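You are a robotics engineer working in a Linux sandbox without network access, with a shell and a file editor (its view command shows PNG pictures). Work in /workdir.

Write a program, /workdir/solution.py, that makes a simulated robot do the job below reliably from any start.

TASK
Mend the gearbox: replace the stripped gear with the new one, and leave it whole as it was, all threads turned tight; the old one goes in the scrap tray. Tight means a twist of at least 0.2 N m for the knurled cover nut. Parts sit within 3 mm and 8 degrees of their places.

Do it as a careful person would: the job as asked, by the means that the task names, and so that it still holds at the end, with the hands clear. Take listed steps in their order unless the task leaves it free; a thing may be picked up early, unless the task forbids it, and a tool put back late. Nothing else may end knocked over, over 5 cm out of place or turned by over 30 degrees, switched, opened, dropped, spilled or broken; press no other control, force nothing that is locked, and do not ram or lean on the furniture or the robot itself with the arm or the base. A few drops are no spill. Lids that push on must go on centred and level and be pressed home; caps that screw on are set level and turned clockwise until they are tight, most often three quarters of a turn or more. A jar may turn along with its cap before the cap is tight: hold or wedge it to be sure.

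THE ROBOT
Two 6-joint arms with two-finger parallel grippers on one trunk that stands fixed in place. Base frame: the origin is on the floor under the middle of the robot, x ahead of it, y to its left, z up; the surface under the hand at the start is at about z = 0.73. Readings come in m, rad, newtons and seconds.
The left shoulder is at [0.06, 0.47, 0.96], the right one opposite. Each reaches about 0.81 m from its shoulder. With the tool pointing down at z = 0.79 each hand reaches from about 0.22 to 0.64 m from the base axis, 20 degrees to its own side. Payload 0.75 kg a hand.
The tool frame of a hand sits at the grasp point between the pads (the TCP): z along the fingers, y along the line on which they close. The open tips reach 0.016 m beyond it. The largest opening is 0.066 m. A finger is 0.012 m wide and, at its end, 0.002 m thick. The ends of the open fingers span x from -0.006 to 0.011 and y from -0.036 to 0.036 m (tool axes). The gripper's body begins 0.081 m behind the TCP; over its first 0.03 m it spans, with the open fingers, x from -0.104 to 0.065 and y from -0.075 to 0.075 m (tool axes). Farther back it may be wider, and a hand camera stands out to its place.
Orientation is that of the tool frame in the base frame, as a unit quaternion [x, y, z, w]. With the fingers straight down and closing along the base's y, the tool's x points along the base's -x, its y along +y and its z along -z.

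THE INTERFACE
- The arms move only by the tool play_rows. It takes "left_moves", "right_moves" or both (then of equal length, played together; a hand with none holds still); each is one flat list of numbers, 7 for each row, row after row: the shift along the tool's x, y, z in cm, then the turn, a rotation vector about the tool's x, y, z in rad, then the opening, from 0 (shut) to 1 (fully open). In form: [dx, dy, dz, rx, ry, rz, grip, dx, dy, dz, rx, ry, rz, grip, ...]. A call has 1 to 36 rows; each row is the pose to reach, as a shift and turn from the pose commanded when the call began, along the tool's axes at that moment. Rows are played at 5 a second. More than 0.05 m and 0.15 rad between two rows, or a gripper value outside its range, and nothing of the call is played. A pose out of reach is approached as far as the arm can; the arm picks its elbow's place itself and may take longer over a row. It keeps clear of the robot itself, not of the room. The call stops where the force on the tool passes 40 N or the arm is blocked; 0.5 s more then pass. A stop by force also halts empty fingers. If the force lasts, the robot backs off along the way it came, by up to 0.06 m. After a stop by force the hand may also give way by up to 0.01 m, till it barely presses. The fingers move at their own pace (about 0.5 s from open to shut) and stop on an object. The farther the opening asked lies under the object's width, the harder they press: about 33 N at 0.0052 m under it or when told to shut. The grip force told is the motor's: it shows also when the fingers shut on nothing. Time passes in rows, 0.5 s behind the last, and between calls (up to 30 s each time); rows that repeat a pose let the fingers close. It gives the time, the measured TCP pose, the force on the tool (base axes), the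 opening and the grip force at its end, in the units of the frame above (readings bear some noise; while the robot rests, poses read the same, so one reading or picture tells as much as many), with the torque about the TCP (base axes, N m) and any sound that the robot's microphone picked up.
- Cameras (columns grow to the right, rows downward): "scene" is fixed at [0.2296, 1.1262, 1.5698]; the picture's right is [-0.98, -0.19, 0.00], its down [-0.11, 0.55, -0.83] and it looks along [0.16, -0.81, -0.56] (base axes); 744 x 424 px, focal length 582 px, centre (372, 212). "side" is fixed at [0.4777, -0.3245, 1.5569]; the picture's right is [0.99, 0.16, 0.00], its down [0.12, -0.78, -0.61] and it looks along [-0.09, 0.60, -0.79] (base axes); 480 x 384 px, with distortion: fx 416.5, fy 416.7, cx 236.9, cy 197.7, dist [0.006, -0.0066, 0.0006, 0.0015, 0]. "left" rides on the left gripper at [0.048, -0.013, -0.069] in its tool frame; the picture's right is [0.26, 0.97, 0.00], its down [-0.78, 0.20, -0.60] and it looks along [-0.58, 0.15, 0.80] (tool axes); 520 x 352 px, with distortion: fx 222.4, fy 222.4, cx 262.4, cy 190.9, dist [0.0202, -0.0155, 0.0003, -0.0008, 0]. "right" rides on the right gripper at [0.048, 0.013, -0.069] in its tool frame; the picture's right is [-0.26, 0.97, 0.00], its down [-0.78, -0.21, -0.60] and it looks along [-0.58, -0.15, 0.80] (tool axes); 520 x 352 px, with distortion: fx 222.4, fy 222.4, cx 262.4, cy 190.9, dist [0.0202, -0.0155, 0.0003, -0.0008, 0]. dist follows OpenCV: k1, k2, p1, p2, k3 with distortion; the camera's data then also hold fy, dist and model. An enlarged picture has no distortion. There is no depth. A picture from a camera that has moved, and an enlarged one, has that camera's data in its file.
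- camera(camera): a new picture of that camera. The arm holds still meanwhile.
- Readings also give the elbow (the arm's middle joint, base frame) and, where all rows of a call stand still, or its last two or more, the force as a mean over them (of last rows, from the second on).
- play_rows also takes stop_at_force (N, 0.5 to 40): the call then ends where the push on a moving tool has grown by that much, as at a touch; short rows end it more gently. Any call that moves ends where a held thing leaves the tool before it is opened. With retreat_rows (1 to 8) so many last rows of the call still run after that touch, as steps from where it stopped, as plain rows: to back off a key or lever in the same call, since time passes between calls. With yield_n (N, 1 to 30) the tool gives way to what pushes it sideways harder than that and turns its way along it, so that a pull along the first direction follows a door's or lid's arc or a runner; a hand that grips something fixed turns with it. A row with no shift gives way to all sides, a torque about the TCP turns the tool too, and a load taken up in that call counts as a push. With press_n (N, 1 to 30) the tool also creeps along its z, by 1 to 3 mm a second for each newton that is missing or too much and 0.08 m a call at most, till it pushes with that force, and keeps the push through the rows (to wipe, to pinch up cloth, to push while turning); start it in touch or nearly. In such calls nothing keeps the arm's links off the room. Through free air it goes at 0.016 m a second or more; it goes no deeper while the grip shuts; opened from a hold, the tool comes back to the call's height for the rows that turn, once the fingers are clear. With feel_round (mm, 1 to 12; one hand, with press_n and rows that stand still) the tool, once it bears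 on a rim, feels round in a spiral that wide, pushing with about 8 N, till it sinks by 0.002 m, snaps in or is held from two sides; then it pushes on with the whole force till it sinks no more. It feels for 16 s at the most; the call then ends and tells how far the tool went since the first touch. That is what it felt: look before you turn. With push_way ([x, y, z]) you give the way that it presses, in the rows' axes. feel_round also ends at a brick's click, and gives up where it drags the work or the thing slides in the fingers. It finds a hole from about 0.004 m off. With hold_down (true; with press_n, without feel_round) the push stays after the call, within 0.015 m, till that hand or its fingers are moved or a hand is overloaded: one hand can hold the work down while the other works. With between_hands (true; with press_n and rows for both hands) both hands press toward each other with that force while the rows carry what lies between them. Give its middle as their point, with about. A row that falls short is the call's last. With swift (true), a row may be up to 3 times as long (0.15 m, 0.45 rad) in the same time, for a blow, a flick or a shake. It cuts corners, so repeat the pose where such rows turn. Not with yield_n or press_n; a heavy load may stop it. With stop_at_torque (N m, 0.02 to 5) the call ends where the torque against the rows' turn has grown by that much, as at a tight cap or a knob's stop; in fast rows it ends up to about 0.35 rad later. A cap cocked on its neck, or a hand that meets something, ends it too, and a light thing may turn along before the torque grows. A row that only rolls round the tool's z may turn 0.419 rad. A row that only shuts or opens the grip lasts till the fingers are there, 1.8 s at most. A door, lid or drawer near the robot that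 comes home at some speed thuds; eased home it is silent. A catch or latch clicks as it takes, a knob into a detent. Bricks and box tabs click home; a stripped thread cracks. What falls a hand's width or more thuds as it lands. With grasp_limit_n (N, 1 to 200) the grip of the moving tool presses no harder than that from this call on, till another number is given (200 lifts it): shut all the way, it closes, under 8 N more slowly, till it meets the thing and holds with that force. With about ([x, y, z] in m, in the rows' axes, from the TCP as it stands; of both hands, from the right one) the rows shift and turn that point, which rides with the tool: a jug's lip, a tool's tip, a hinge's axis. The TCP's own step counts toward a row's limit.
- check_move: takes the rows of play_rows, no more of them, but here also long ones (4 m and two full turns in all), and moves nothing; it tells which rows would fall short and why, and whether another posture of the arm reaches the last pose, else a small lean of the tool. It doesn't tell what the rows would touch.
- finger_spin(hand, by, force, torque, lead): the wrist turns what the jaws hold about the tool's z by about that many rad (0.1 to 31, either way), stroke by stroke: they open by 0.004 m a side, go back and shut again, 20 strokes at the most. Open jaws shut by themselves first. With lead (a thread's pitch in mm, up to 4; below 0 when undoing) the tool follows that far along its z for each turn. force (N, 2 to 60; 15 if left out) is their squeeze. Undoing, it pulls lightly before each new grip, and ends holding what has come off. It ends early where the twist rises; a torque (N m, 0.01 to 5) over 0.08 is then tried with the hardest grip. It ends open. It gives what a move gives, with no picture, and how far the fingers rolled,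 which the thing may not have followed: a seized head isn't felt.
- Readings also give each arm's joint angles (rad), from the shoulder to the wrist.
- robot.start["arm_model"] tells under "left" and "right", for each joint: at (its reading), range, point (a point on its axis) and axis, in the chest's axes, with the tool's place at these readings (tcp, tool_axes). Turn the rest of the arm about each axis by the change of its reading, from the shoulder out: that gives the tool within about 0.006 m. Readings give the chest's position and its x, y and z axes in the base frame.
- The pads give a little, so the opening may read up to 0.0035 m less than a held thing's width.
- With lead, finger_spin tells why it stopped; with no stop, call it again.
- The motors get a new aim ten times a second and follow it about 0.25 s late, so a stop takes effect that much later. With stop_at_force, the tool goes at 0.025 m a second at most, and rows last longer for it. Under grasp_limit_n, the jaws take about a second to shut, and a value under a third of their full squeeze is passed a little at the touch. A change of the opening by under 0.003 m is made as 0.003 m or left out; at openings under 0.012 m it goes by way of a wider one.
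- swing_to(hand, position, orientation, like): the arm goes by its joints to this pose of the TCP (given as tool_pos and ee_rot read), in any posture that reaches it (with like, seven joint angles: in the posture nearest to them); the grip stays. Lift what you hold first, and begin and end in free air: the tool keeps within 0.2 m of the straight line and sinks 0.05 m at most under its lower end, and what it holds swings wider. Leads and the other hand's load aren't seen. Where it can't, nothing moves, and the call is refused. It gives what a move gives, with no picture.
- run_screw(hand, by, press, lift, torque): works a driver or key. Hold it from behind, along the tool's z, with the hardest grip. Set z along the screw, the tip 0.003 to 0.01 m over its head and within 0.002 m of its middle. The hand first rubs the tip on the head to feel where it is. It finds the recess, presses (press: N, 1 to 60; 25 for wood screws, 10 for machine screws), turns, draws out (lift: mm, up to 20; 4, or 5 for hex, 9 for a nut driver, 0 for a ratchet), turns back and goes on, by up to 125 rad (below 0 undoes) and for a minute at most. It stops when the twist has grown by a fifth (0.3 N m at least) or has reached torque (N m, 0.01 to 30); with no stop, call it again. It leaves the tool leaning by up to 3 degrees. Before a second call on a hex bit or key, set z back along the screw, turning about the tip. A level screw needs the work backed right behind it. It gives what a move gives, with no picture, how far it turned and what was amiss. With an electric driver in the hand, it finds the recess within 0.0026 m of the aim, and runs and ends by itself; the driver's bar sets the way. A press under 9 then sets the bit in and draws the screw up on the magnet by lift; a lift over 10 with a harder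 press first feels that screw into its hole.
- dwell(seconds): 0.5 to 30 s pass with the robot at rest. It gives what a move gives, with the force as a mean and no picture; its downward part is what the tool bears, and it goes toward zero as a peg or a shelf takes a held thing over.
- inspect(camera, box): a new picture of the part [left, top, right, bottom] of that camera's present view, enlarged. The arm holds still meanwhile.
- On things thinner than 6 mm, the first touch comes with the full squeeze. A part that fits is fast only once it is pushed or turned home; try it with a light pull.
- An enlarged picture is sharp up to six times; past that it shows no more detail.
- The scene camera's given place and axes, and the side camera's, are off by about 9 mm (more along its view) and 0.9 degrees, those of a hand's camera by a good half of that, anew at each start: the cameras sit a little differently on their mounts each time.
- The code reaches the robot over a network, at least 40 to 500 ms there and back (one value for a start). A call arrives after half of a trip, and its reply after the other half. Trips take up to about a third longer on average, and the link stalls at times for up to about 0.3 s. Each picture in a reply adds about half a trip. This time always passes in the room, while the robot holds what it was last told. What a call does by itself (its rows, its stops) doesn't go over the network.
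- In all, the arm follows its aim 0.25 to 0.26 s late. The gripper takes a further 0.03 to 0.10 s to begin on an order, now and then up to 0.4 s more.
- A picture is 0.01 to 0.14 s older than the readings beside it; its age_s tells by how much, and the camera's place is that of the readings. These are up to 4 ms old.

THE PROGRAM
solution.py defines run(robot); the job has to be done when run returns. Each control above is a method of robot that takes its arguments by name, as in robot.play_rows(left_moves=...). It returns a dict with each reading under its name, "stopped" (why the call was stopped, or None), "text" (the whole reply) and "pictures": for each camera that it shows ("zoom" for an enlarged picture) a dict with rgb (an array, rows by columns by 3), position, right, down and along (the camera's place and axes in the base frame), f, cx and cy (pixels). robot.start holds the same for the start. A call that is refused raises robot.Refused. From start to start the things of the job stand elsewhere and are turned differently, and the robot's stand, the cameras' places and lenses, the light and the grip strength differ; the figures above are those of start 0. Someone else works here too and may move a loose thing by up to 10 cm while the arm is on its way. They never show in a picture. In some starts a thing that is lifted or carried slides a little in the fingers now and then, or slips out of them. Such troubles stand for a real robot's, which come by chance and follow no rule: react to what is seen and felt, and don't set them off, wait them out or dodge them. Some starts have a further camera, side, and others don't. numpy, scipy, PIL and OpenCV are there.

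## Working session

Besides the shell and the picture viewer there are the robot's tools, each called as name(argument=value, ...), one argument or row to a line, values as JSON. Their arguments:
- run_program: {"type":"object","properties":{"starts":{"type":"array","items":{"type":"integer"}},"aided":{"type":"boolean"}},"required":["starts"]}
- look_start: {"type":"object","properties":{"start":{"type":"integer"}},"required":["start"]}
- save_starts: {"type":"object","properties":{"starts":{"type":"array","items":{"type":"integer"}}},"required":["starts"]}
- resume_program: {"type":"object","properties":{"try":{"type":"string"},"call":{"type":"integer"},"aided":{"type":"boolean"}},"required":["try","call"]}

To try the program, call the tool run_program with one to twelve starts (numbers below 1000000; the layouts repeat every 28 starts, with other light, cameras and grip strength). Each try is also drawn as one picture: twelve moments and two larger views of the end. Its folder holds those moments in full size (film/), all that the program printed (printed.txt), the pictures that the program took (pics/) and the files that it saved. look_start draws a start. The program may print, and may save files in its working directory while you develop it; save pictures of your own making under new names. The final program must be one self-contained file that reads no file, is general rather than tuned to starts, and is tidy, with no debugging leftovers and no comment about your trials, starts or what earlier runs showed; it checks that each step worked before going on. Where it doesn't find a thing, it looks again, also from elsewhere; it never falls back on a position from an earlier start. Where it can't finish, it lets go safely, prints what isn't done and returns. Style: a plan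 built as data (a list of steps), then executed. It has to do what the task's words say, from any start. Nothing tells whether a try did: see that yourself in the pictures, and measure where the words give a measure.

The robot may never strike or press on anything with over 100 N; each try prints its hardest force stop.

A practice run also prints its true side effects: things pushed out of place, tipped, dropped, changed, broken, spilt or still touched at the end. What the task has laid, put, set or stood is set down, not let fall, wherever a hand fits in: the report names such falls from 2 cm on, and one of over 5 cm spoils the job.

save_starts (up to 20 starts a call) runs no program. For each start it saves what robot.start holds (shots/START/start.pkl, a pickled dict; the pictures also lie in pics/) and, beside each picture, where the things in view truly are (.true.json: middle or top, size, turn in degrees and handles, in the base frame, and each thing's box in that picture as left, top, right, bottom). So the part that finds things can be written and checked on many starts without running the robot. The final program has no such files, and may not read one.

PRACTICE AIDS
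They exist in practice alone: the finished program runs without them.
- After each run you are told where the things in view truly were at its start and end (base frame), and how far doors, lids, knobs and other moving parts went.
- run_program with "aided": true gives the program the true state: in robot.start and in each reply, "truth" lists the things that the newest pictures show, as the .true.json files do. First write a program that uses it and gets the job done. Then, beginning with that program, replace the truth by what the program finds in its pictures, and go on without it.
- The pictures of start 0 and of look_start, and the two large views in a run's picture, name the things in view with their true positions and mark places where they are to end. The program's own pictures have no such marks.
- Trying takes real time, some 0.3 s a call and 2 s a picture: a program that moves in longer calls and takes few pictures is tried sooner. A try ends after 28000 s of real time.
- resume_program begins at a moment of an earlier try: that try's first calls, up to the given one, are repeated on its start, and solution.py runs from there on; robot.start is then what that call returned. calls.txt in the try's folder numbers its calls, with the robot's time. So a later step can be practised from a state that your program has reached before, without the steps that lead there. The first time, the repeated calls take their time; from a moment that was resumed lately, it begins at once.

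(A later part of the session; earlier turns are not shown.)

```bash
s=s.replace('''def inv(T):''','''def raised(T, mm):
    return flat(z=mm * MM) @ T


def inv(T):''')
open(p,'w').write(s)
E
cat > src/f_things.py <<'E'
# ---------------------------------------------------------------- the things, and how they are spotted from afar

RED, BLUE, TAN, LIGHT = (1, -0.5, -0.5), (-1, 0, 1), (1, 0, -1), (0.2, 0.2, 0.2)
TILTS = np.array([0, 10, -10, 20, -20, 28, -28]) * DEG


@dataclass(eq=False)
class Thing:
    """Sizes are in mm. Its outline, at the height level, stands out in colour; with either_way, or by lack of it."""
    name: str
    size: tuple
    level: float
    colour: tuple
    shape: Shape = None
    either_way: bool = False
    enough: float = 0.45
    pose: np.ndarray = None

    @property
    def round(self):
        return self.size[0] == self.size[1]

    @property
    def turns(self):
        """The turns about its axis that a fit starts from."""
        return wrap(np.arange(0, self.shape.period - 1e-6, 3 * DEG), self.shape.period) if self.round else (0, -0.1, 0.1)

    def distance(self, points):
        """How far these points lie from it."""
        local, half = apply(inv(self.pose), points), np.array(self.size) * MM / 2
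        beyond = np.maximum(np.abs(local - (0, 0, half[2])) - half, 0)
        if self.round:
            return np.hypot(np.maximum(np.hypot(local[..., 0], local[..., 1]) - half[0], 0), beyond[..., 2])
        return np.linalg.norm(beyond, axis=-1)

    def edges_from_above(self, view, grid, power):
        """The slope of its colour on this level grid, as complex numbers of length 1 at most, and where it is seen."""
        pixels = view.project(grid)
        seen = (pixels > 2).all(2) & (pixels < view.size - 3).all(2) & (view.sample(view.blocked, pixels) == 0)
        tint = cv2.GaussianBlur(np.log(view.rgb + np.float32(20)) @ np.float32(self.colour), (0, 0), 0.8)
        tint = cv2.GaussianBlur(view.sample(tint, pixels), (0, 0), 0.8)
        slope = (cv2.Sobel(tint, cv2.CV_32F, 1, 0) + 1j * cv2.Sobel(tint, cv2.CV_32F, 0, 1)) / 8
        grain = max(0.004, 5 * np.median(np.abs(slope[seen]))) if seen.any() else 1
        return seen * np.abs(slope) ** 2 / (np.abs(slope) ** 2 + grain ** 2) * np.exp(1j * power * np.angle(slope)), seen

    def spot(self, views, centre, reach, height=0):
        """Its likeliest poses within reach (m) of centre, standing at this height, each with a score up to 1."""
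        cell, power = np.clip(self.size[0] / 20, 1.5, 4) * MM, 2 if self.either_way else 1
        pad = int(np.hypot(*self.size[:2]) / 2 * MM / cell) + 2
        steps = np.arange(-int(reach / cell) - pad, int(reach / cell) + pad + 1) * cell
        xs, ys = np.meshgrid(centre[0] + steps, centre[1] + steps)
        grid = np.dstack([xs, ys, 0 * xs + BOARD_Z + (height + self.level) * MM])
        fields, seen = zip(*(self.edges_from_above(view, grid, power) for view in views))
        field = sum(fields) / np.maximum(sum(seen), 1)
        field = cv2.GaussianBlur(np.dstack([field.real, field.imag]).astype(np.float32), (0, 0), 1.2)
        rim, (a, b) = Shape(), np.array(self.size[:2]) / 2
        rim.rim(circle(a - 1) if self.round else rectangle(a, b), 0, one_sided=True, step=1)
        yaws, scores = [0] if self.round else np.linspace(0, np.pi, int(1.6 * pad), endpoint=False), []
        for yaw in yaws:
            points, normals = (rim.edges[:, k:k + 2] @ (1, 1j) * np.exp(1j * yaw) for k in (0, 6))
            stencil, inward = np.zeros((2 * pad + 1, 2 * pad + 1, 2), np.float32), (-normals) ** power / len(points)
            cells = np.round(np.c_[points.imag, points.real] / cell).astype(int) + pad
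            np.add.at(stencil, tuple(cells.T), np.c_[inward.real, inward.imag])
            scores.append(cv2.matchTemplate(field, stencil, cv2.TM_CCORR))
        best, which = np.max(scores, 0), np.argmax(scores, 0)
        peaks = sorted(np.argwhere(best >= cv2.dilate(best, np.ones((pad, pad)))), key=lambda at: -best[tuple(at)])
        return [(flat(xs[0, j + pad], ys[i + pad, 0], BOARD_Z + height * MM, yaws[which[i, j]]), best[i, j])
                for i, j in peaks[:8]]


@dataclass(eq=False)
class Part(Thing):
    """A part of the gearbox. It is held at the height hold, where it is width wide.

    On the housing it sits at shaft, with its foot at the height seat; on its way down it may catch at the gates.
    Its place is 'seat', 'shaft' (on it, but not home), 'board', 'tray', 'hand', or None while that is not known.
    """
    slot: str = 'middle'
    hold: float = 24.4
    width: float = 14
    shaft: float = 0
    seat: float = 37
    gates: tuple = (MIDDLE_TIP, TEETH_TOP)
    clear: bool = False
    place: str = 'seat'
    grip: np.ndarray = None

    @property
    def spins(self):
        """The turns about its axis that make no difference to where it is."""
        return np.array([flat(yaw=a) for a in (np.arange(12) * 30 * DEG if self.round else [0])])

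    @property
    def grasps(self):
        """The poses of the tool that hold it, in its own frame."""
        return np.array([pose(down(yaw) @ turn([0, a, 0]), (self.hold + 5 * abs(np.sin(a))) * MM * UP) @ flat(*-PAD)
                         for a in TILTS for yaw in ([0] if self.round else [0, np.pi])])


def gearbox_parts():
    gear = dict(size=(51, 51, 26), level=8)
    return [Part('nut', (26, 26, 15), 15, RED, nut_shape(),
                 slot='nut', hold=10.5, width=26, seat=78, gates=(MIDDLE_TIP,)),
            Part('cover', (148, 38, 8), 8, LIGHT, cover_shape(),
                 slot='cover', hold=6.5, width=38, seat=64, gates=(MIDDLE_TIP, SIDE_TIP), clear=True),
            Part('output gear', (51, 51, 26), 17.5, BLUE, output_gear_shape(),
                 slot='output', shaft=SHAFT_X, gates=(SIDE_TIP, TEETH_TOP)),
            Part('stripped gear', **gear, colour=TAN, shape=middle_gear_shape(), enough=0.38),
            Part('new gear', **gear, colour=LIGHT, shape=middle_gear_shape(), place=None)]


E
cat > src/g_bench.py <<'E'
# ---------------------------------------------------------------- knowing where things are

ON_HOUSING = ('seat', 'shaft')
WORK_MIDDLE, WORK_REACH = (0.40, 0.05), 0.45


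class Bench:
    """The hands and the things on the board: where they are, and how to get about between them."""

    def __init__(self, robot):
        self.hands = [Hand(robot, side) for side in ('left', 'right')]
        self.parts = {part.name: part for part in gearbox_parts()}
        self.board = Thing('board', (640, 320, 0), -2, TAN, either_way=True)
        self.behind = Thing('things behind the board', (900, 200, 300), 0, LIGHT)
        self.tray = Thing('scrap tray', (85, 110, 22), 20, RED)
        self.housing = Thing('housing', (152, 70, 87), 36, LIGHT, either_way=True)
        self.pinion = Thing('motor pinion', (27, 27, 26), 8, TAN, motor_pinion_shape())
        self.housing_seen = False

    @property
    def holder(self):
        return next((hand for hand in self.hands if hand.load), None)

    def obstacles(self, but=()):
        things = [self.housing, self.tray, self.behind] + [p for p in self.parts.values() if p.place == 'board']
        return [thing for thing in things if thing.pose is not None and thing not in but]

    def on_shaft(self, part, height, yaw=0.0):
        return self.housing.pose @ flat(part.shaft * MM, 0, height * MM, yaw)

    def height(self, T):
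        return (T[2, 3] - BOARD_Z) / MM

    def travel(self, hand, goal):
        """Take the hand to goal, up and over what stands between, once the other one is out of its way."""
        for other in self.hands:
            if other is not hand and aside(other.tool, other.home) > 0.04:
                self.cross(other, other.home)
        self.cross(hand, goal)

    def cross(self, hand, goal):
        start, load = hand.tool, hand.load
        points = apply(load.grip, load.shape.points) if load else np.array([(0, y, 0.017) for y in (-0.04, 0.04)])
        hang = max(-(points @ T[2, :3]).min() + 0.03 * (np.pi - tilt(T)) for T in (start, goal))
        width = max(np.linalg.norm(points[:, :2], axis=1).max(), 0.06) + 0.015
        track = np.linspace(start[:3, 3], goal[:3, 3], 30) * (1, 1, 0) + BOARD_Z * UP
        tops = [thing.size[2] for thing in self.obstacles([self.behind]) if thing.distance(track).min() < width]
        level = BOARD_Z + (max(tops + [10]) + 13) * MM + hang
        if aside(start, goal) > 5 * MM or apart(start, goal)[1] > 0.15:
            if start[2, 3] < level - 4 * MM:
                hand.go(flat(z=level - start[2, 3]) @ start, 0.015, free=False)
            if goal[2, 3] < level - 4 * MM:
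                hand.go(flat(z=level - goal[2, 3]) @ goal, 0.03)
        hand.go(goal, 0.03)

    def see(self, hand, thing, reach, guess=None, turns=None):
        """Look for a thing within reach (m) of where it was, or of guess, and note where it is now."""
        guess = levelled(thing.pose if guess is None else guess)
        if thing is self.tray:
            view = hand.view(apply(guess, np.c_[rectangle(0.045, 0.055), [0.02] * 4]), reach + 0.01)
            T, score = thing.spot([view], guess[:2, 3], reach)[0]
            DBG('tray', hand, view, None, T, score)
            T = T if score > (0.3 if hand.load else 0.55) else None
        else:
            mounted = [part for part in self.parts.values() if part.place in ON_HOUSING]
            self.housing.shape = housing_shape(tuple(part.slot for part in mounted))
            T = hand.look(thing, guess, reach, turns)
            if T is not None and thing is self.housing and thing.pose is not None:
                T = T @ flat(yaw=np.pi * (abs(wrap(heading(T) - heading(thing.pose))) > np.pi / 2))
                for part in mounted:
                    part.pose = T @ inv(thing.pose) @ part.pose
        if T is not None:
            thing.pose = T
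        return T is not None

    def expect(self, hand, thing, reach):
        """As see, for a thing that has to be there."""
        if not self.see(hand, thing, reach):
            self.missing.add(thing)
            raise Trouble(f'the {thing.name} is not where it was')

    def vantages(self, near):
        """Hands and poses from which the board is seen, the best for the place near first."""
        hands = sorted(self.hands, key=lambda hand: (not hand.load, -hand.outward * near[1]))
        for y in (0.15, 0.01, 0.33):
            for hand in hands[:1] if self.holder else hands:
                for pitch in (0.1, 0.45):
                    yield hand, pose(turn([0, -pitch, 0]) @ down(0), (0.27, y * hand.outward, 1.01))

    def search(self):
        """Look over the board from one place after another till nothing is missing."""
        known = [thing.pose[:2, 3] for thing in self.missing if thing.pose is not None]
        for hand, vantage in self.vantages(known[0] if known else WORK_MIDDLE):
            if not hand.load:
                hand.jaws(OPEN)
            self.travel(hand, vantage)
            view = hand.view()
            DBG('wide', hand, view, None, flat(), 0)
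            for thing in sorted(self.missing, key=lambda thing: -thing.size[0]):
                view.eye = hand.eye
                if self.recognise(hand, view, thing):
                    self.missing.remove(thing)
            if not self.missing:
                return
        raise Trouble('not found: ' + ', '.join(thing.name for thing in self.missing))

    def recognise(self, hand, view, thing):
        """Try the likeliest places of a thing in a wide view, each with a closer look."""
        guesses, turns = thing.spot([view], WORK_MIDDLE, WORK_REACH), None
        others = self.obstacles(self.missing)
        if thing is self.housing:
            nut, turns = self.parts['nut'], np.arange(0, np.pi, 6 * DEG)
            if nut.place in ON_HOUSING:
                guesses = nut.spot([view], WORK_MIDDLE, WORK_REACH, NUT_HOME)[:3] + guesses[:2]
        guesses = [flat(*T[:2, 3], BOARD_Z, heading(T)) for T, score in guesses
                   if score > 0.25 and all(other.distance(T[:3, 3] * (1, 1, 0) + BOARD_Z * UP) > 0 for other in others)]
        if not any(self.see(hand, thing, 0.015, guess, turns) for guess in guesses[:4]):
            return False
        if thing is self.housing and self.parts['cover'].pose is None:
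            view.eye = hand.eye
            self.note_gearbox(view)
        if isinstance(thing, Part):
            thing.place = 'board'
        return True

    def note_gearbox(self, view):
        """Tell the housing's ends apart by the blue output gear, and note where its parts are."""
        def blueness(T):
            ring = np.c_[circle(16, (SHAFT_X, 0)), np.full(48, 55)] * MM
            return np.median(np.log(view.sample(view.rgb, view.project(apply(T, ring))[None])[0] + 20.0) @ BLUE)

        self.housing.pose = max((self.housing.pose @ flat(yaw=a) for a in (0, np.pi)), key=blueness)
        for part in self.parts.values():
            if part.place == 'seat':
                part.pose = self.on_shaft(part, NUT_HOME if part.slot == 'nut' else part.seat)

    def find_board(self):
        """Find the board round the housing by its orange rim."""
        views = []
        for hand, vantage in self.vantages(WORK_MIDDLE):
            self.travel(hand, vantage)
            self.see(hand, self.housing, 0.015)
            views.append(hand.view())
            T, score = self.board.spot(views, self.housing.pose[:2, 3], 0.13)[0]
            DBG('board', hand, views[-1], None, T, score)
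            if len(views) > 1 and score > 0.2:
                self.board.pose = T @ flat(yaw=np.pi * (T[0, 1] < 0))
                self.behind.pose = self.board.pose @ flat(y=0.33)
                return
        raise Trouble('not found: the board')

    def find_on_shaft(self, hand, part):
        """With the hand over the housing: whether the part is on its shaft, and if so, how far down."""
        self.expect(hand, self.housing, 0.015)
        yaw = wrap(heading(part.pose) - heading(self.housing.pose))
        for height in dict.fromkeys([part.seat, *part.gates[1:], part.seat - 3, part.seat - 6][:4 if part.slot == 'nut' else 2]):
            T = hand.sight(part, self.on_shaft(part, height, yaw), 3 * MM, 2 * MM, 0.03)
            if T is not None and aside(T, self.on_shaft(part, 0)) < 3 * MM:
                part.pose = T
                part.place = 'seat' if self.height(T) < part.seat + 2 and tilt(T) < 8 * DEG else 'shaft'
                return True
        return False


E
sed -i 's/        self.housing_seen = False/        self.missing = {self.housing, self.tray, self.parts['"'"'new gear'"'"']}/' src/g_bench.py
cat > src/h_route.py <<'E'
# ---------------------------------------------------------------- choosing hands, grasps and resting places

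RELAY_COST = 4.0


class Planner(Bench):
    """Weighs the ways to bring a part to a place: with one hand, or by way of a free spot on the board."""

    def goal(self, part, place):
        return raised(self.tray.pose, 4) if place == 'tray' else self.on_shaft(part, part.seat)

    def strain(self, hand, part, place, poses, grasps):
        """How awkward it is to hold the part at each pose, in each of its spins, with each grasp."""
        tools = poses[:, None, None] @ part.spins[:, None] @ grasps
        shape, tools = tools.shape[:3], tools.reshape(-1, 4, 4)
        lifted = tools.copy()
        lifted[:, 2, 3] = BOARD_Z + 0.14
        (low, roll), (high, _) = hand.slack(tools), hand.slack(lifted)
        slack, cost = np.minimum(low, high), np.full(len(tools), np.inf)
        k = np.nonzero((slack > 0.010) & (np.abs(roll) < 2.6))[0]
        tools, half = tools[k], part.width / 2 + 6
        hull = np.array([(x, side * y, z) for side in (-1, 1) for x, y, z in (
            (3, half + 2, 16), (12, half + 16, -16), (-12, half + 16, -16), (27, half + 36, -48), (-25, half + 33, -48),
            (70, 35, -55), (65, 75, -81), (-20, 75, -81), (-104, 75, -81), (-104, 25, -81))]) * MM
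        points = hull @ tools[:, :3, :3].transpose(0, 2, 1) + tools[:, None, :3, 3]
        around = self.obstacles([part, self.housing if place in ON_HOUSING else self.tray if place == 'tray' else None])
        room = np.min([thing.distance(points).min(1) for thing in around], 0)
        slant = np.arccos(np.clip(-tools[:, 2, 2], -1, 1)) / (10 * DEG)
        cost[k] = slant + 0.15 * np.abs(roll[k]) + np.maximum(0.06 - slack[k], 0) * 15 + 0.02 / (room + 1e-3)
        if place in ON_HOUSING:
            cost[k] += 2 * slant + part.round * np.abs(tools[:, :3, 0] @ self.housing.pose[:3, 0])
        return cost.reshape(shape)

    def spots(self, part):
        """The poses in which the part can rest on the board, and how cramped each is."""
        radius = part.size[1] / 2 * MM
        span = (part.size[0] - part.size[1]) / 2 * MM
        poses = np.array([self.board.pose @ flat(x, y, 0, yaw) for x in np.arange(-0.28, 0.281, 0.02)
                          for y in np.arange(-0.12, 0.101, 0.02) for yaw in np.arange(1 if part.round else 6) * np.pi / 6])
        points = poses[:, None, :3, 3] + np.linspace(-span, span, 5)[:, None] * poses[:, None, :3, 0]
        inside = (np.array(self.board.size[:2]) * MM / 2 - np.abs(apply(inv(self.board.pose), points)[..., :2])).min((1, 2))
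        room = np.min([thing.distance(points).min(1) - 0.015 * (thing is self.housing)
                       for thing in self.obstacles([part])] + [inside], 0) - radius
        way = np.linalg.norm(poses[:, :2, 3] - part.pose[:2, 3], axis=1)
        return poses[room > 0.012], (np.maximum(0.04 - room, 0) * 100 + 2 * way)[room > 0.012]

    def onward(self, hand, part, place, grasps):
        """For each grasp of this hand: the cost of getting the part to place, and where to put it down first."""
        def least(hand, place, poses, grasps):
            return self.strain(hand, part, place, poses, grasps).min(1)

        direct = np.full(len(grasps), np.inf)
        if place != 'board':
            goal = self.goal(part, place)[None]
            direct = least(hand, place, goal, grasps)[0]
        spots, costs = self.spots(part)
        if not len(spots):
            return direct, [None] * len(grasps)
        if place != 'board':
            costs = costs + RELAY_COST + np.min([(least(other, 'board', spots, part.grasps)
                                                  + least(other, place, goal, part.grasps)).min(1) for other in self.hands], 0)
        costs = costs[:, None] + least(hand, 'board', spots, grasps)
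        stops = [spots[k] if cost < alone else None for k, cost, alone in zip(costs.argmin(0), costs.min(0), direct)]
        return np.minimum(direct, costs.min(0)), stops

    def best_grasp(self, part, place):
        """The hand that is to take the part to place, and its tool's pose in the part's frame."""
        choices = []
        for hand in self.hands:
            taking = self.strain(hand, part, part.place, part.pose[None], part.grasps)[0]
            if np.isfinite(taking).any():
                costs = taking + self.onward(hand, part, place, part.grasps)[0]
                spin, k = np.unravel_index(costs.argmin(), costs.shape)
                choices.append((costs[spin, k], hand, part.spins[spin] @ part.grasps[k]))
        cost, hand, grasp = min(choices, key=lambda choice: choice[0], default=(np.inf, None, None))
        if not np.isfinite(cost):
            raise Trouble(f'no hand can bring the {part.name} to its place')
        return hand, grasp

    def best_stop(self, hand, place):
        """Where the hand is to put its load on its way to place: the kind of place, and the load's pose."""
        part = hand.load
        grasp = inv(part.grip)[None]
        (cost,), (stop,) = self.onward(hand, part, place, grasp)
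        if not np.isfinite(cost):
            if place == 'board':
                raise Trouble(f'there is no room for the {part.name}')
            return self.best_stop(hand, 'board')
        place, T = (place, self.goal(part, place)) if stop is None else ('board', stop)
        return place, T @ part.spins[self.strain(hand, part, place, T[None], grasp).argmin()]


E
cat > src/i_job.py <<'E'
# ---------------------------------------------------------------- the work

GRIP_N = 12
TIGHT_NM = 0.30


class Job(Planner):
    """The steps of the job. Each one checks its own result, and can be begun again after trouble."""

    def get_ready(self, side):
        hand = next(hand for hand in self.hands if hand.side == side)
        hand.jaws(OPEN)
        try:
            hand.calibrate()
        except Trouble:
            hand.go(hand.home @ flat(yaw=hand.q[5] / 2 + 0.5))
            raise

    def survey(self):
        self.find_board()

    def bring(self, name, place):
        part = self.parts[name]
        for _ in range(4):
            if part.place == place:
                return
            if part.place != 'hand':
                self.pick(part, *self.best_grasp(part, place))
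            hand = self.holder
            stop, T = self.best_stop(hand, place)
            if stop == 'seat':
                self.mount(hand, T)
            else:
                self.set_down(hand, stop, T)
        if part.place != place:
            raise Trouble(f'the {name} does not get to its place')

    # ------------------------------------------------ taking and putting

    def pick(self, part, hand, grasp):
        mounted = part.place in ON_HOUSING
        R = (part.pose @ grasp)[:3, :3]

        def grasp_now():
            T = part.pose @ grasp
            return part.pose @ flat(yaw=heading(pose(R @ T[:3, :3].T))) @ grasp if part.round else T

        hand.jaws(OPEN)
        self.travel(hand, raised(grasp_now(), 48))
        if mounted:
            self.expect(hand, self.housing, 0.015)
        else:
            self.expect(hand, part, 0.02)
        hand.jaws(part.width + 11)
        hand.go(raised(grasp_now(), 13), 0.02)
        self.expect(hand, part, 4 * MM)
        T = grasp_now()
        hand.go(raised(T, 7), 0.01)
        hand.settle(raised(T, 7))
        hand.go(T, 0.004, free=False)
        if hand.tool[2, 3] > T[2, 3] + 3 * MM:
            raise Trouble(f'something keeps the fingers from the {part.name}')
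        hand.settle(T)
        self.close_on(hand, part, GRIP_N)
        self.lift(hand, part, part.gates[0] + 6 - self.height(part.pose) if mounted else 20)

    def close_on(self, hand, part, force):
        hand.jaws(0, force)
        if not part.width - 4 < hand.gap < part.width + 2:
            raise Trouble(f'the fingers did not get the {part.name}')

    def lift(self, hand, part, rise):
        """Lift what the fingers have closed on, by rise (mm)."""
        start = part.pose
        hand.load, part.place, part.grip = part, 'hand', inv(hand.tool) @ part.pose
        for height in np.linspace(0, rise, int(np.ceil(rise / 15)) + 1)[1:]:
            if hand.carry(raised(start, height), 0.006, free=False) < -8:
                self.let_go(hand, None)
                raise Trouble(f'the {part.name} does not come off')
        hand.check_load()

    def let_go(self, hand, place):
        part = hand.load
        hand.go(hand.tool, free=False)
        hand.load, part.place = None, place
        hand.jaws(part.width + 11)
        hand.go(raised(hand.tool, 40), 0.012, free=False)
        hand.jaws(OPEN)

    def set_down(self, hand, place, T):
        part = hand.load
        if place == 'tray':
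            self.travel(hand, raised(T, 75) @ inv(part.grip) @ flat(x=-0.02))
            self.expect(hand, self.tray, 0.03)
            T = flat(*self.goal(part, place)[:3, 3], heading(T))
        self.travel(hand, raised(T, 36 if place == 'tray' else 20) @ inv(part.grip))
        hand.check_load()
        for height in (10, 3, -1, -5, -9):
            if hand.carry(raised(T, height), 0.005, free=height > 5) > (5 if height > 5 else 2.5):
                break
        if part.pose[2, 3] > T[2, 3] + 10 * MM:
            self.missing |= set(self.obstacles([self.behind, self.housing]))
            raise Trouble(f'something lies where the {part.name} was to go')
        self.let_go(hand, place)
        part.pose = flat(*part.pose[:2, 3], T[2, 3], heading(part.pose))
        self.expect(hand, part, 8 * MM)

    def mesh(self, hand, part):
        """The turn on its shaft at which a gear's teeth fall between those of its neighbour."""
        neighbour, offset = (self.pinion, 0) if part.slot == 'middle' else (self.parts['new gear'], 7.5 * DEG)
        guess = self.housing.pose @ flat((part.shaft - SHAFT_X) * MM, 0, 37 * MM)
        T = hand.sight(neighbour, guess, 1.5 * MM, 0.7 * MM, 0.01)
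        neighbour.pose = T if T is not None else guess if neighbour.pose is None else neighbour.pose
        return 7.5 * DEG - (heading(inv(self.housing.pose) @ neighbour.pose) + offset) / 2

    def mount(self, hand, T):
        """Put the load on its shaft, turned about as in T, and lower it to its seat."""
        part, tip = hand.load, hand.load.gates[0]
        yaw = heading(inv(self.housing.pose) @ T)
        over = self.on_shaft(part, MIDDLE_TIP + 18, yaw) @ inv(part.grip)
        self.travel(hand, over @ flat(x=0.025 if part.clear else -0.025))
        self.expect(hand, self.housing, 0.015)
        if TEETH_TOP in part.gates:
            yaw += wrap(self.mesh(hand, part) - yaw, 15 * DEG)
        for offset in ((0, 0), (0, 0), (0.9, 0), (-0.9, 0), (0, 0.9), (0, -0.9)):
            hand.carry(self.on_shaft(part, max(tip + 12, MIDDLE_TIP + 5), yaw))
            hand.check_load()
            self.expect(hand, self.housing, 2 * MM)
            shift = flat(*np.array(offset) * MM)
            for _ in range(4):
                for height in (tip + 8, tip + 5, tip + 2):
                    hand.carry(shift @ self.on_shaft(part, height, yaw))
                if aside(part.pose, shift @ self.on_shaft(part, 0)) < 0.5 * MM:
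                    break
            for nudge in (0, 4, -4, 7.5, 2, -2, 6, -6):
                home = self.lower(hand, shift @ self.on_shaft(part, 0, yaw + nudge * DEG))
                if home or abs(self.height(part.pose) - TEETH_TOP) > 4:
                    break
                hand.carry(raised(part.pose, 3), free=False)
            if home:
                self.let_go(hand, 'seat')
                if not self.find_on_shaft(hand, part):
                    part.place = None
                if part.place != 'seat':
                    raise Trouble(f'the {part.name} is not on its seat')
                return
            hand.carry(levelled(raised(part.pose, tip + 6 - self.height(part.pose))), 0.006, free=False)
        raise Trouble(f'the {part.name} does not go down its shaft')

    def lower(self, hand, foot):
        """Lower the load along the upright through foot; tells whether it got to its seat."""
        part = hand.load
        stops = {gate + d for gate in part.gates for d in (2.5, -2.5, -5.5)} | {part.gates[0] - 12}
        for height in sorted(stops, reverse=True):
            if part.seat < height < self.height(part.pose) + 1 and height < part.gates[0]:
                if hand.carry(raised(foot, height), 0.005, free=False) > 3.8:
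                    return False
        hand.carry(raised(foot, part.seat - 2.5), 0.004, free=False)
        return self.height(part.pose) < part.seat + 2.5

    # ------------------------------------------------ the nut

    def go_to_nut(self):
        """Bring the better placed hand over the nut, and find where its roll axis truly runs."""
        nut = self.parts['nut']
        upright = pose(down(0), self.on_shaft(nut, 125)[:3, 3])
        hand = max(self.hands, key=lambda hand: hand.slack(upright[None])[0][0])
        hand.jaws(OPEN)
        self.travel(hand, upright @ flat(yaw=hand.slack(upright[None])[1][0]))
        self.expect(hand, self.housing, 0.015)
        hand.go(pose(down(heading(hand.tool) + np.pi), self.on_shaft(nut, 125)[:3, 3]))
        sightings = []
        for roll in (2, 0, -2):
            hand.roll_to(roll)
            if self.see(hand, self.housing, 5 * MM):
                sightings.append((hand.read, inv(hand.tool) @ self.housing.pose))
        if len(sightings) == 3:
            hand.true_up(sightings)
        if not self.find_on_shaft(hand, nut):
            nut.place = None
            raise Trouble('the nut is not on its shaft')
        return hand

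    def grip_nut(self, hand, roll, force, along=1.0):
        """Take the nut anew, with the last joint at roll and the nut this far (mm) along the pads."""
        nut = self.parts['nut']
        hand.jaws(nut.width + 11)
        hand.roll_to(roll)
        T = hand.sight(nut, levelled(nut.pose), 4 * MM, 1 * MM, 0.005)
        if T is None:
            raise Trouble('the nut is not where it was')
        nut.pose = levelled(T)
        T = pose(down(heading(hand.tool) + np.pi), raised(nut.pose, 22)[:3, 3]) @ flat(x=-along * MM)
        if hand.tool[2, 3] > T[2, 3] + 0.01:
            hand.go(raised(T, 8), 0.01)
            return self.grip_nut(hand, roll, force, along)
        hand.settle(T)
        self.close_on(hand, nut, force)
        return T

    def unscrew(self):
        nut = self.parts['nut']
        if nut.place not in ON_HOUSING:
            return
        hand = self.go_to_nut()
        for stroke in range(14):
            T = self.grip_nut(hand, -2.55, 8 if stroke else HARDEST)
            hand.twist(nut.pose[:3, 3], T, -5.1, 0.142)
            if self.height(nut.pose) > nut.seat - 1.5:
                start = hand.tool
                hand.go(raised(start, 4), free=False)
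                if hand.tool[2, 3] > start[2, 3] + 2.5 * MM:
                    nut.pose = raised(nut.pose, 4)
                    return self.lift(hand, nut, 14)
                hand.go(start, free=False)
        raise Trouble('the nut does not come off')

    def tighten(self):
        nut = self.parts['nut']
        if nut.place != 'seat':
            self.bring('nut', 'seat')
        hand = self.go_to_nut()
        for _ in range(14):
            far = self.height(nut.pose) > NUT_HOME + 2.8
            T = self.grip_nut(hand, 2.55, 8 if far else HARDEST)
            if far:
                hand.twist(nut.pose[:3, 3], raised(T, -0.5), 5.1, 0.142)
            elif hand.twist(nut.pose[:3, 3], T, 5.1, 0.071, stop_at_torque=0.2)['stopped'] and self.pull_tight(hand):
                hand.jaws(nut.width + 11)
                hand.go(raised(hand.tool, 35), 0.012)
                hand.jaws(OPEN)
                if self.find_on_shaft(hand, nut) and self.height(nut.pose) < NUT_HOME + 1.5:
                    return
                raise Trouble('the nut is tight before it is down')
        raise Trouble('the nut does not get tight')

    def pull_tight(self, hand):
        """Turn the nut on in small steps; tells whether its twist, less the wrist's friction, got high enough."""
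        nut, step = self.parts['nut'], 0.045

        def twists():
            start = hand.tool
            for k in range(18):
                turned = flat(*nut.pose[:2, 3], 0, -k * step) @ flat(*-nut.pose[:2, 3]) @ start
                yield hand.twist(nut.pose[:3, 3], turned, step, step)[hand.side + '_ft_torque'][2]

        hand.jaws(nut.width + 11)
        friction = np.mean([twist for twist, _ in zip(twists(), range(4))])
        for along in (3.5, 5):
            self.grip_nut(hand, hand.q[5] / 3, HARDEST, along)
            felt = []
            for twist in twists():
                felt.append(twist - friction)
                if len(felt) > 2 and np.mean(felt[-3:]) > TIGHT_NM:
                    break
            P('felt', np.round(friction, 2), np.round(felt, 2))
            held = np.convolve(felt, np.ones(3) / 3, 'valid').max()
            if held > TIGHT_NM or held < 0.12:
                break
        return held > TIGHT_NM - 0.05

    # ------------------------------------------------ after trouble, and at the end

    def recover(self):
        """Free the fingers of what they do not hold, and find again what is missing."""
        for hand in self.hands:
            if hand.load and hand.gap < hand.load.width - 5:
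                hand.load.place, hand.load = None, None
            if not hand.load and hand.opening == 0:
                hand.jaws(min(OPEN, max(hand.gap + 11, 25)))
        for part in self.parts.values():
            if part.place is None or part in self.missing:
                self.missing.discard(part)
                if not self.back_on_shaft(part):
                    part.place = None
                    self.missing.add(part)
        if self.missing:
            self.search()

    def back_on_shaft(self, part):
        if part.pose is None or self.holder or aside(part.pose, self.on_shaft(part, 0)) > 0.03:
            return False
        hand, grasp = self.best_grasp_over(part)
        return self.find_on_shaft(hand, part)

    def withdraw(self):
        if self.holder:
            self.set_down(self.holder, *self.best_stop(self.holder, 'board'))
        for hand in sorted(self.hands, key=lambda hand: hand.tool[2, 3]):
            self.cross(hand, hand.home)
            hand.jaws(OPEN)


PLAN = [
    ('check the left camera', Job.get_ready, 'left'),
    ('check the right camera', Job.get_ready, 'right'),
    ('find the things', Job.survey),
    ('unscrew the nut', Job.unscrew),
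    ('lay the nut aside', Job.bring, 'nut', 'board'),
    ('lay the cover aside', Job.bring, 'cover', 'board'),
    ('lay the output gear aside', Job.bring, 'output gear', 'board'),
    ('put the stripped gear in the scrap tray', Job.bring, 'stripped gear', 'tray'),
    ('fit the new gear', Job.bring, 'new gear', 'seat'),
    ('fit the output gear', Job.bring, 'output gear', 'seat'),
    ('fit the cover', Job.bring, 'cover', 'seat'),
    ('fit the nut', Job.bring, 'nut', 'seat'),
    ('turn the nut tight', Job.tighten),
    ('take the hands clear', Job.withdraw),
]
E
```

```text
(no output)
```

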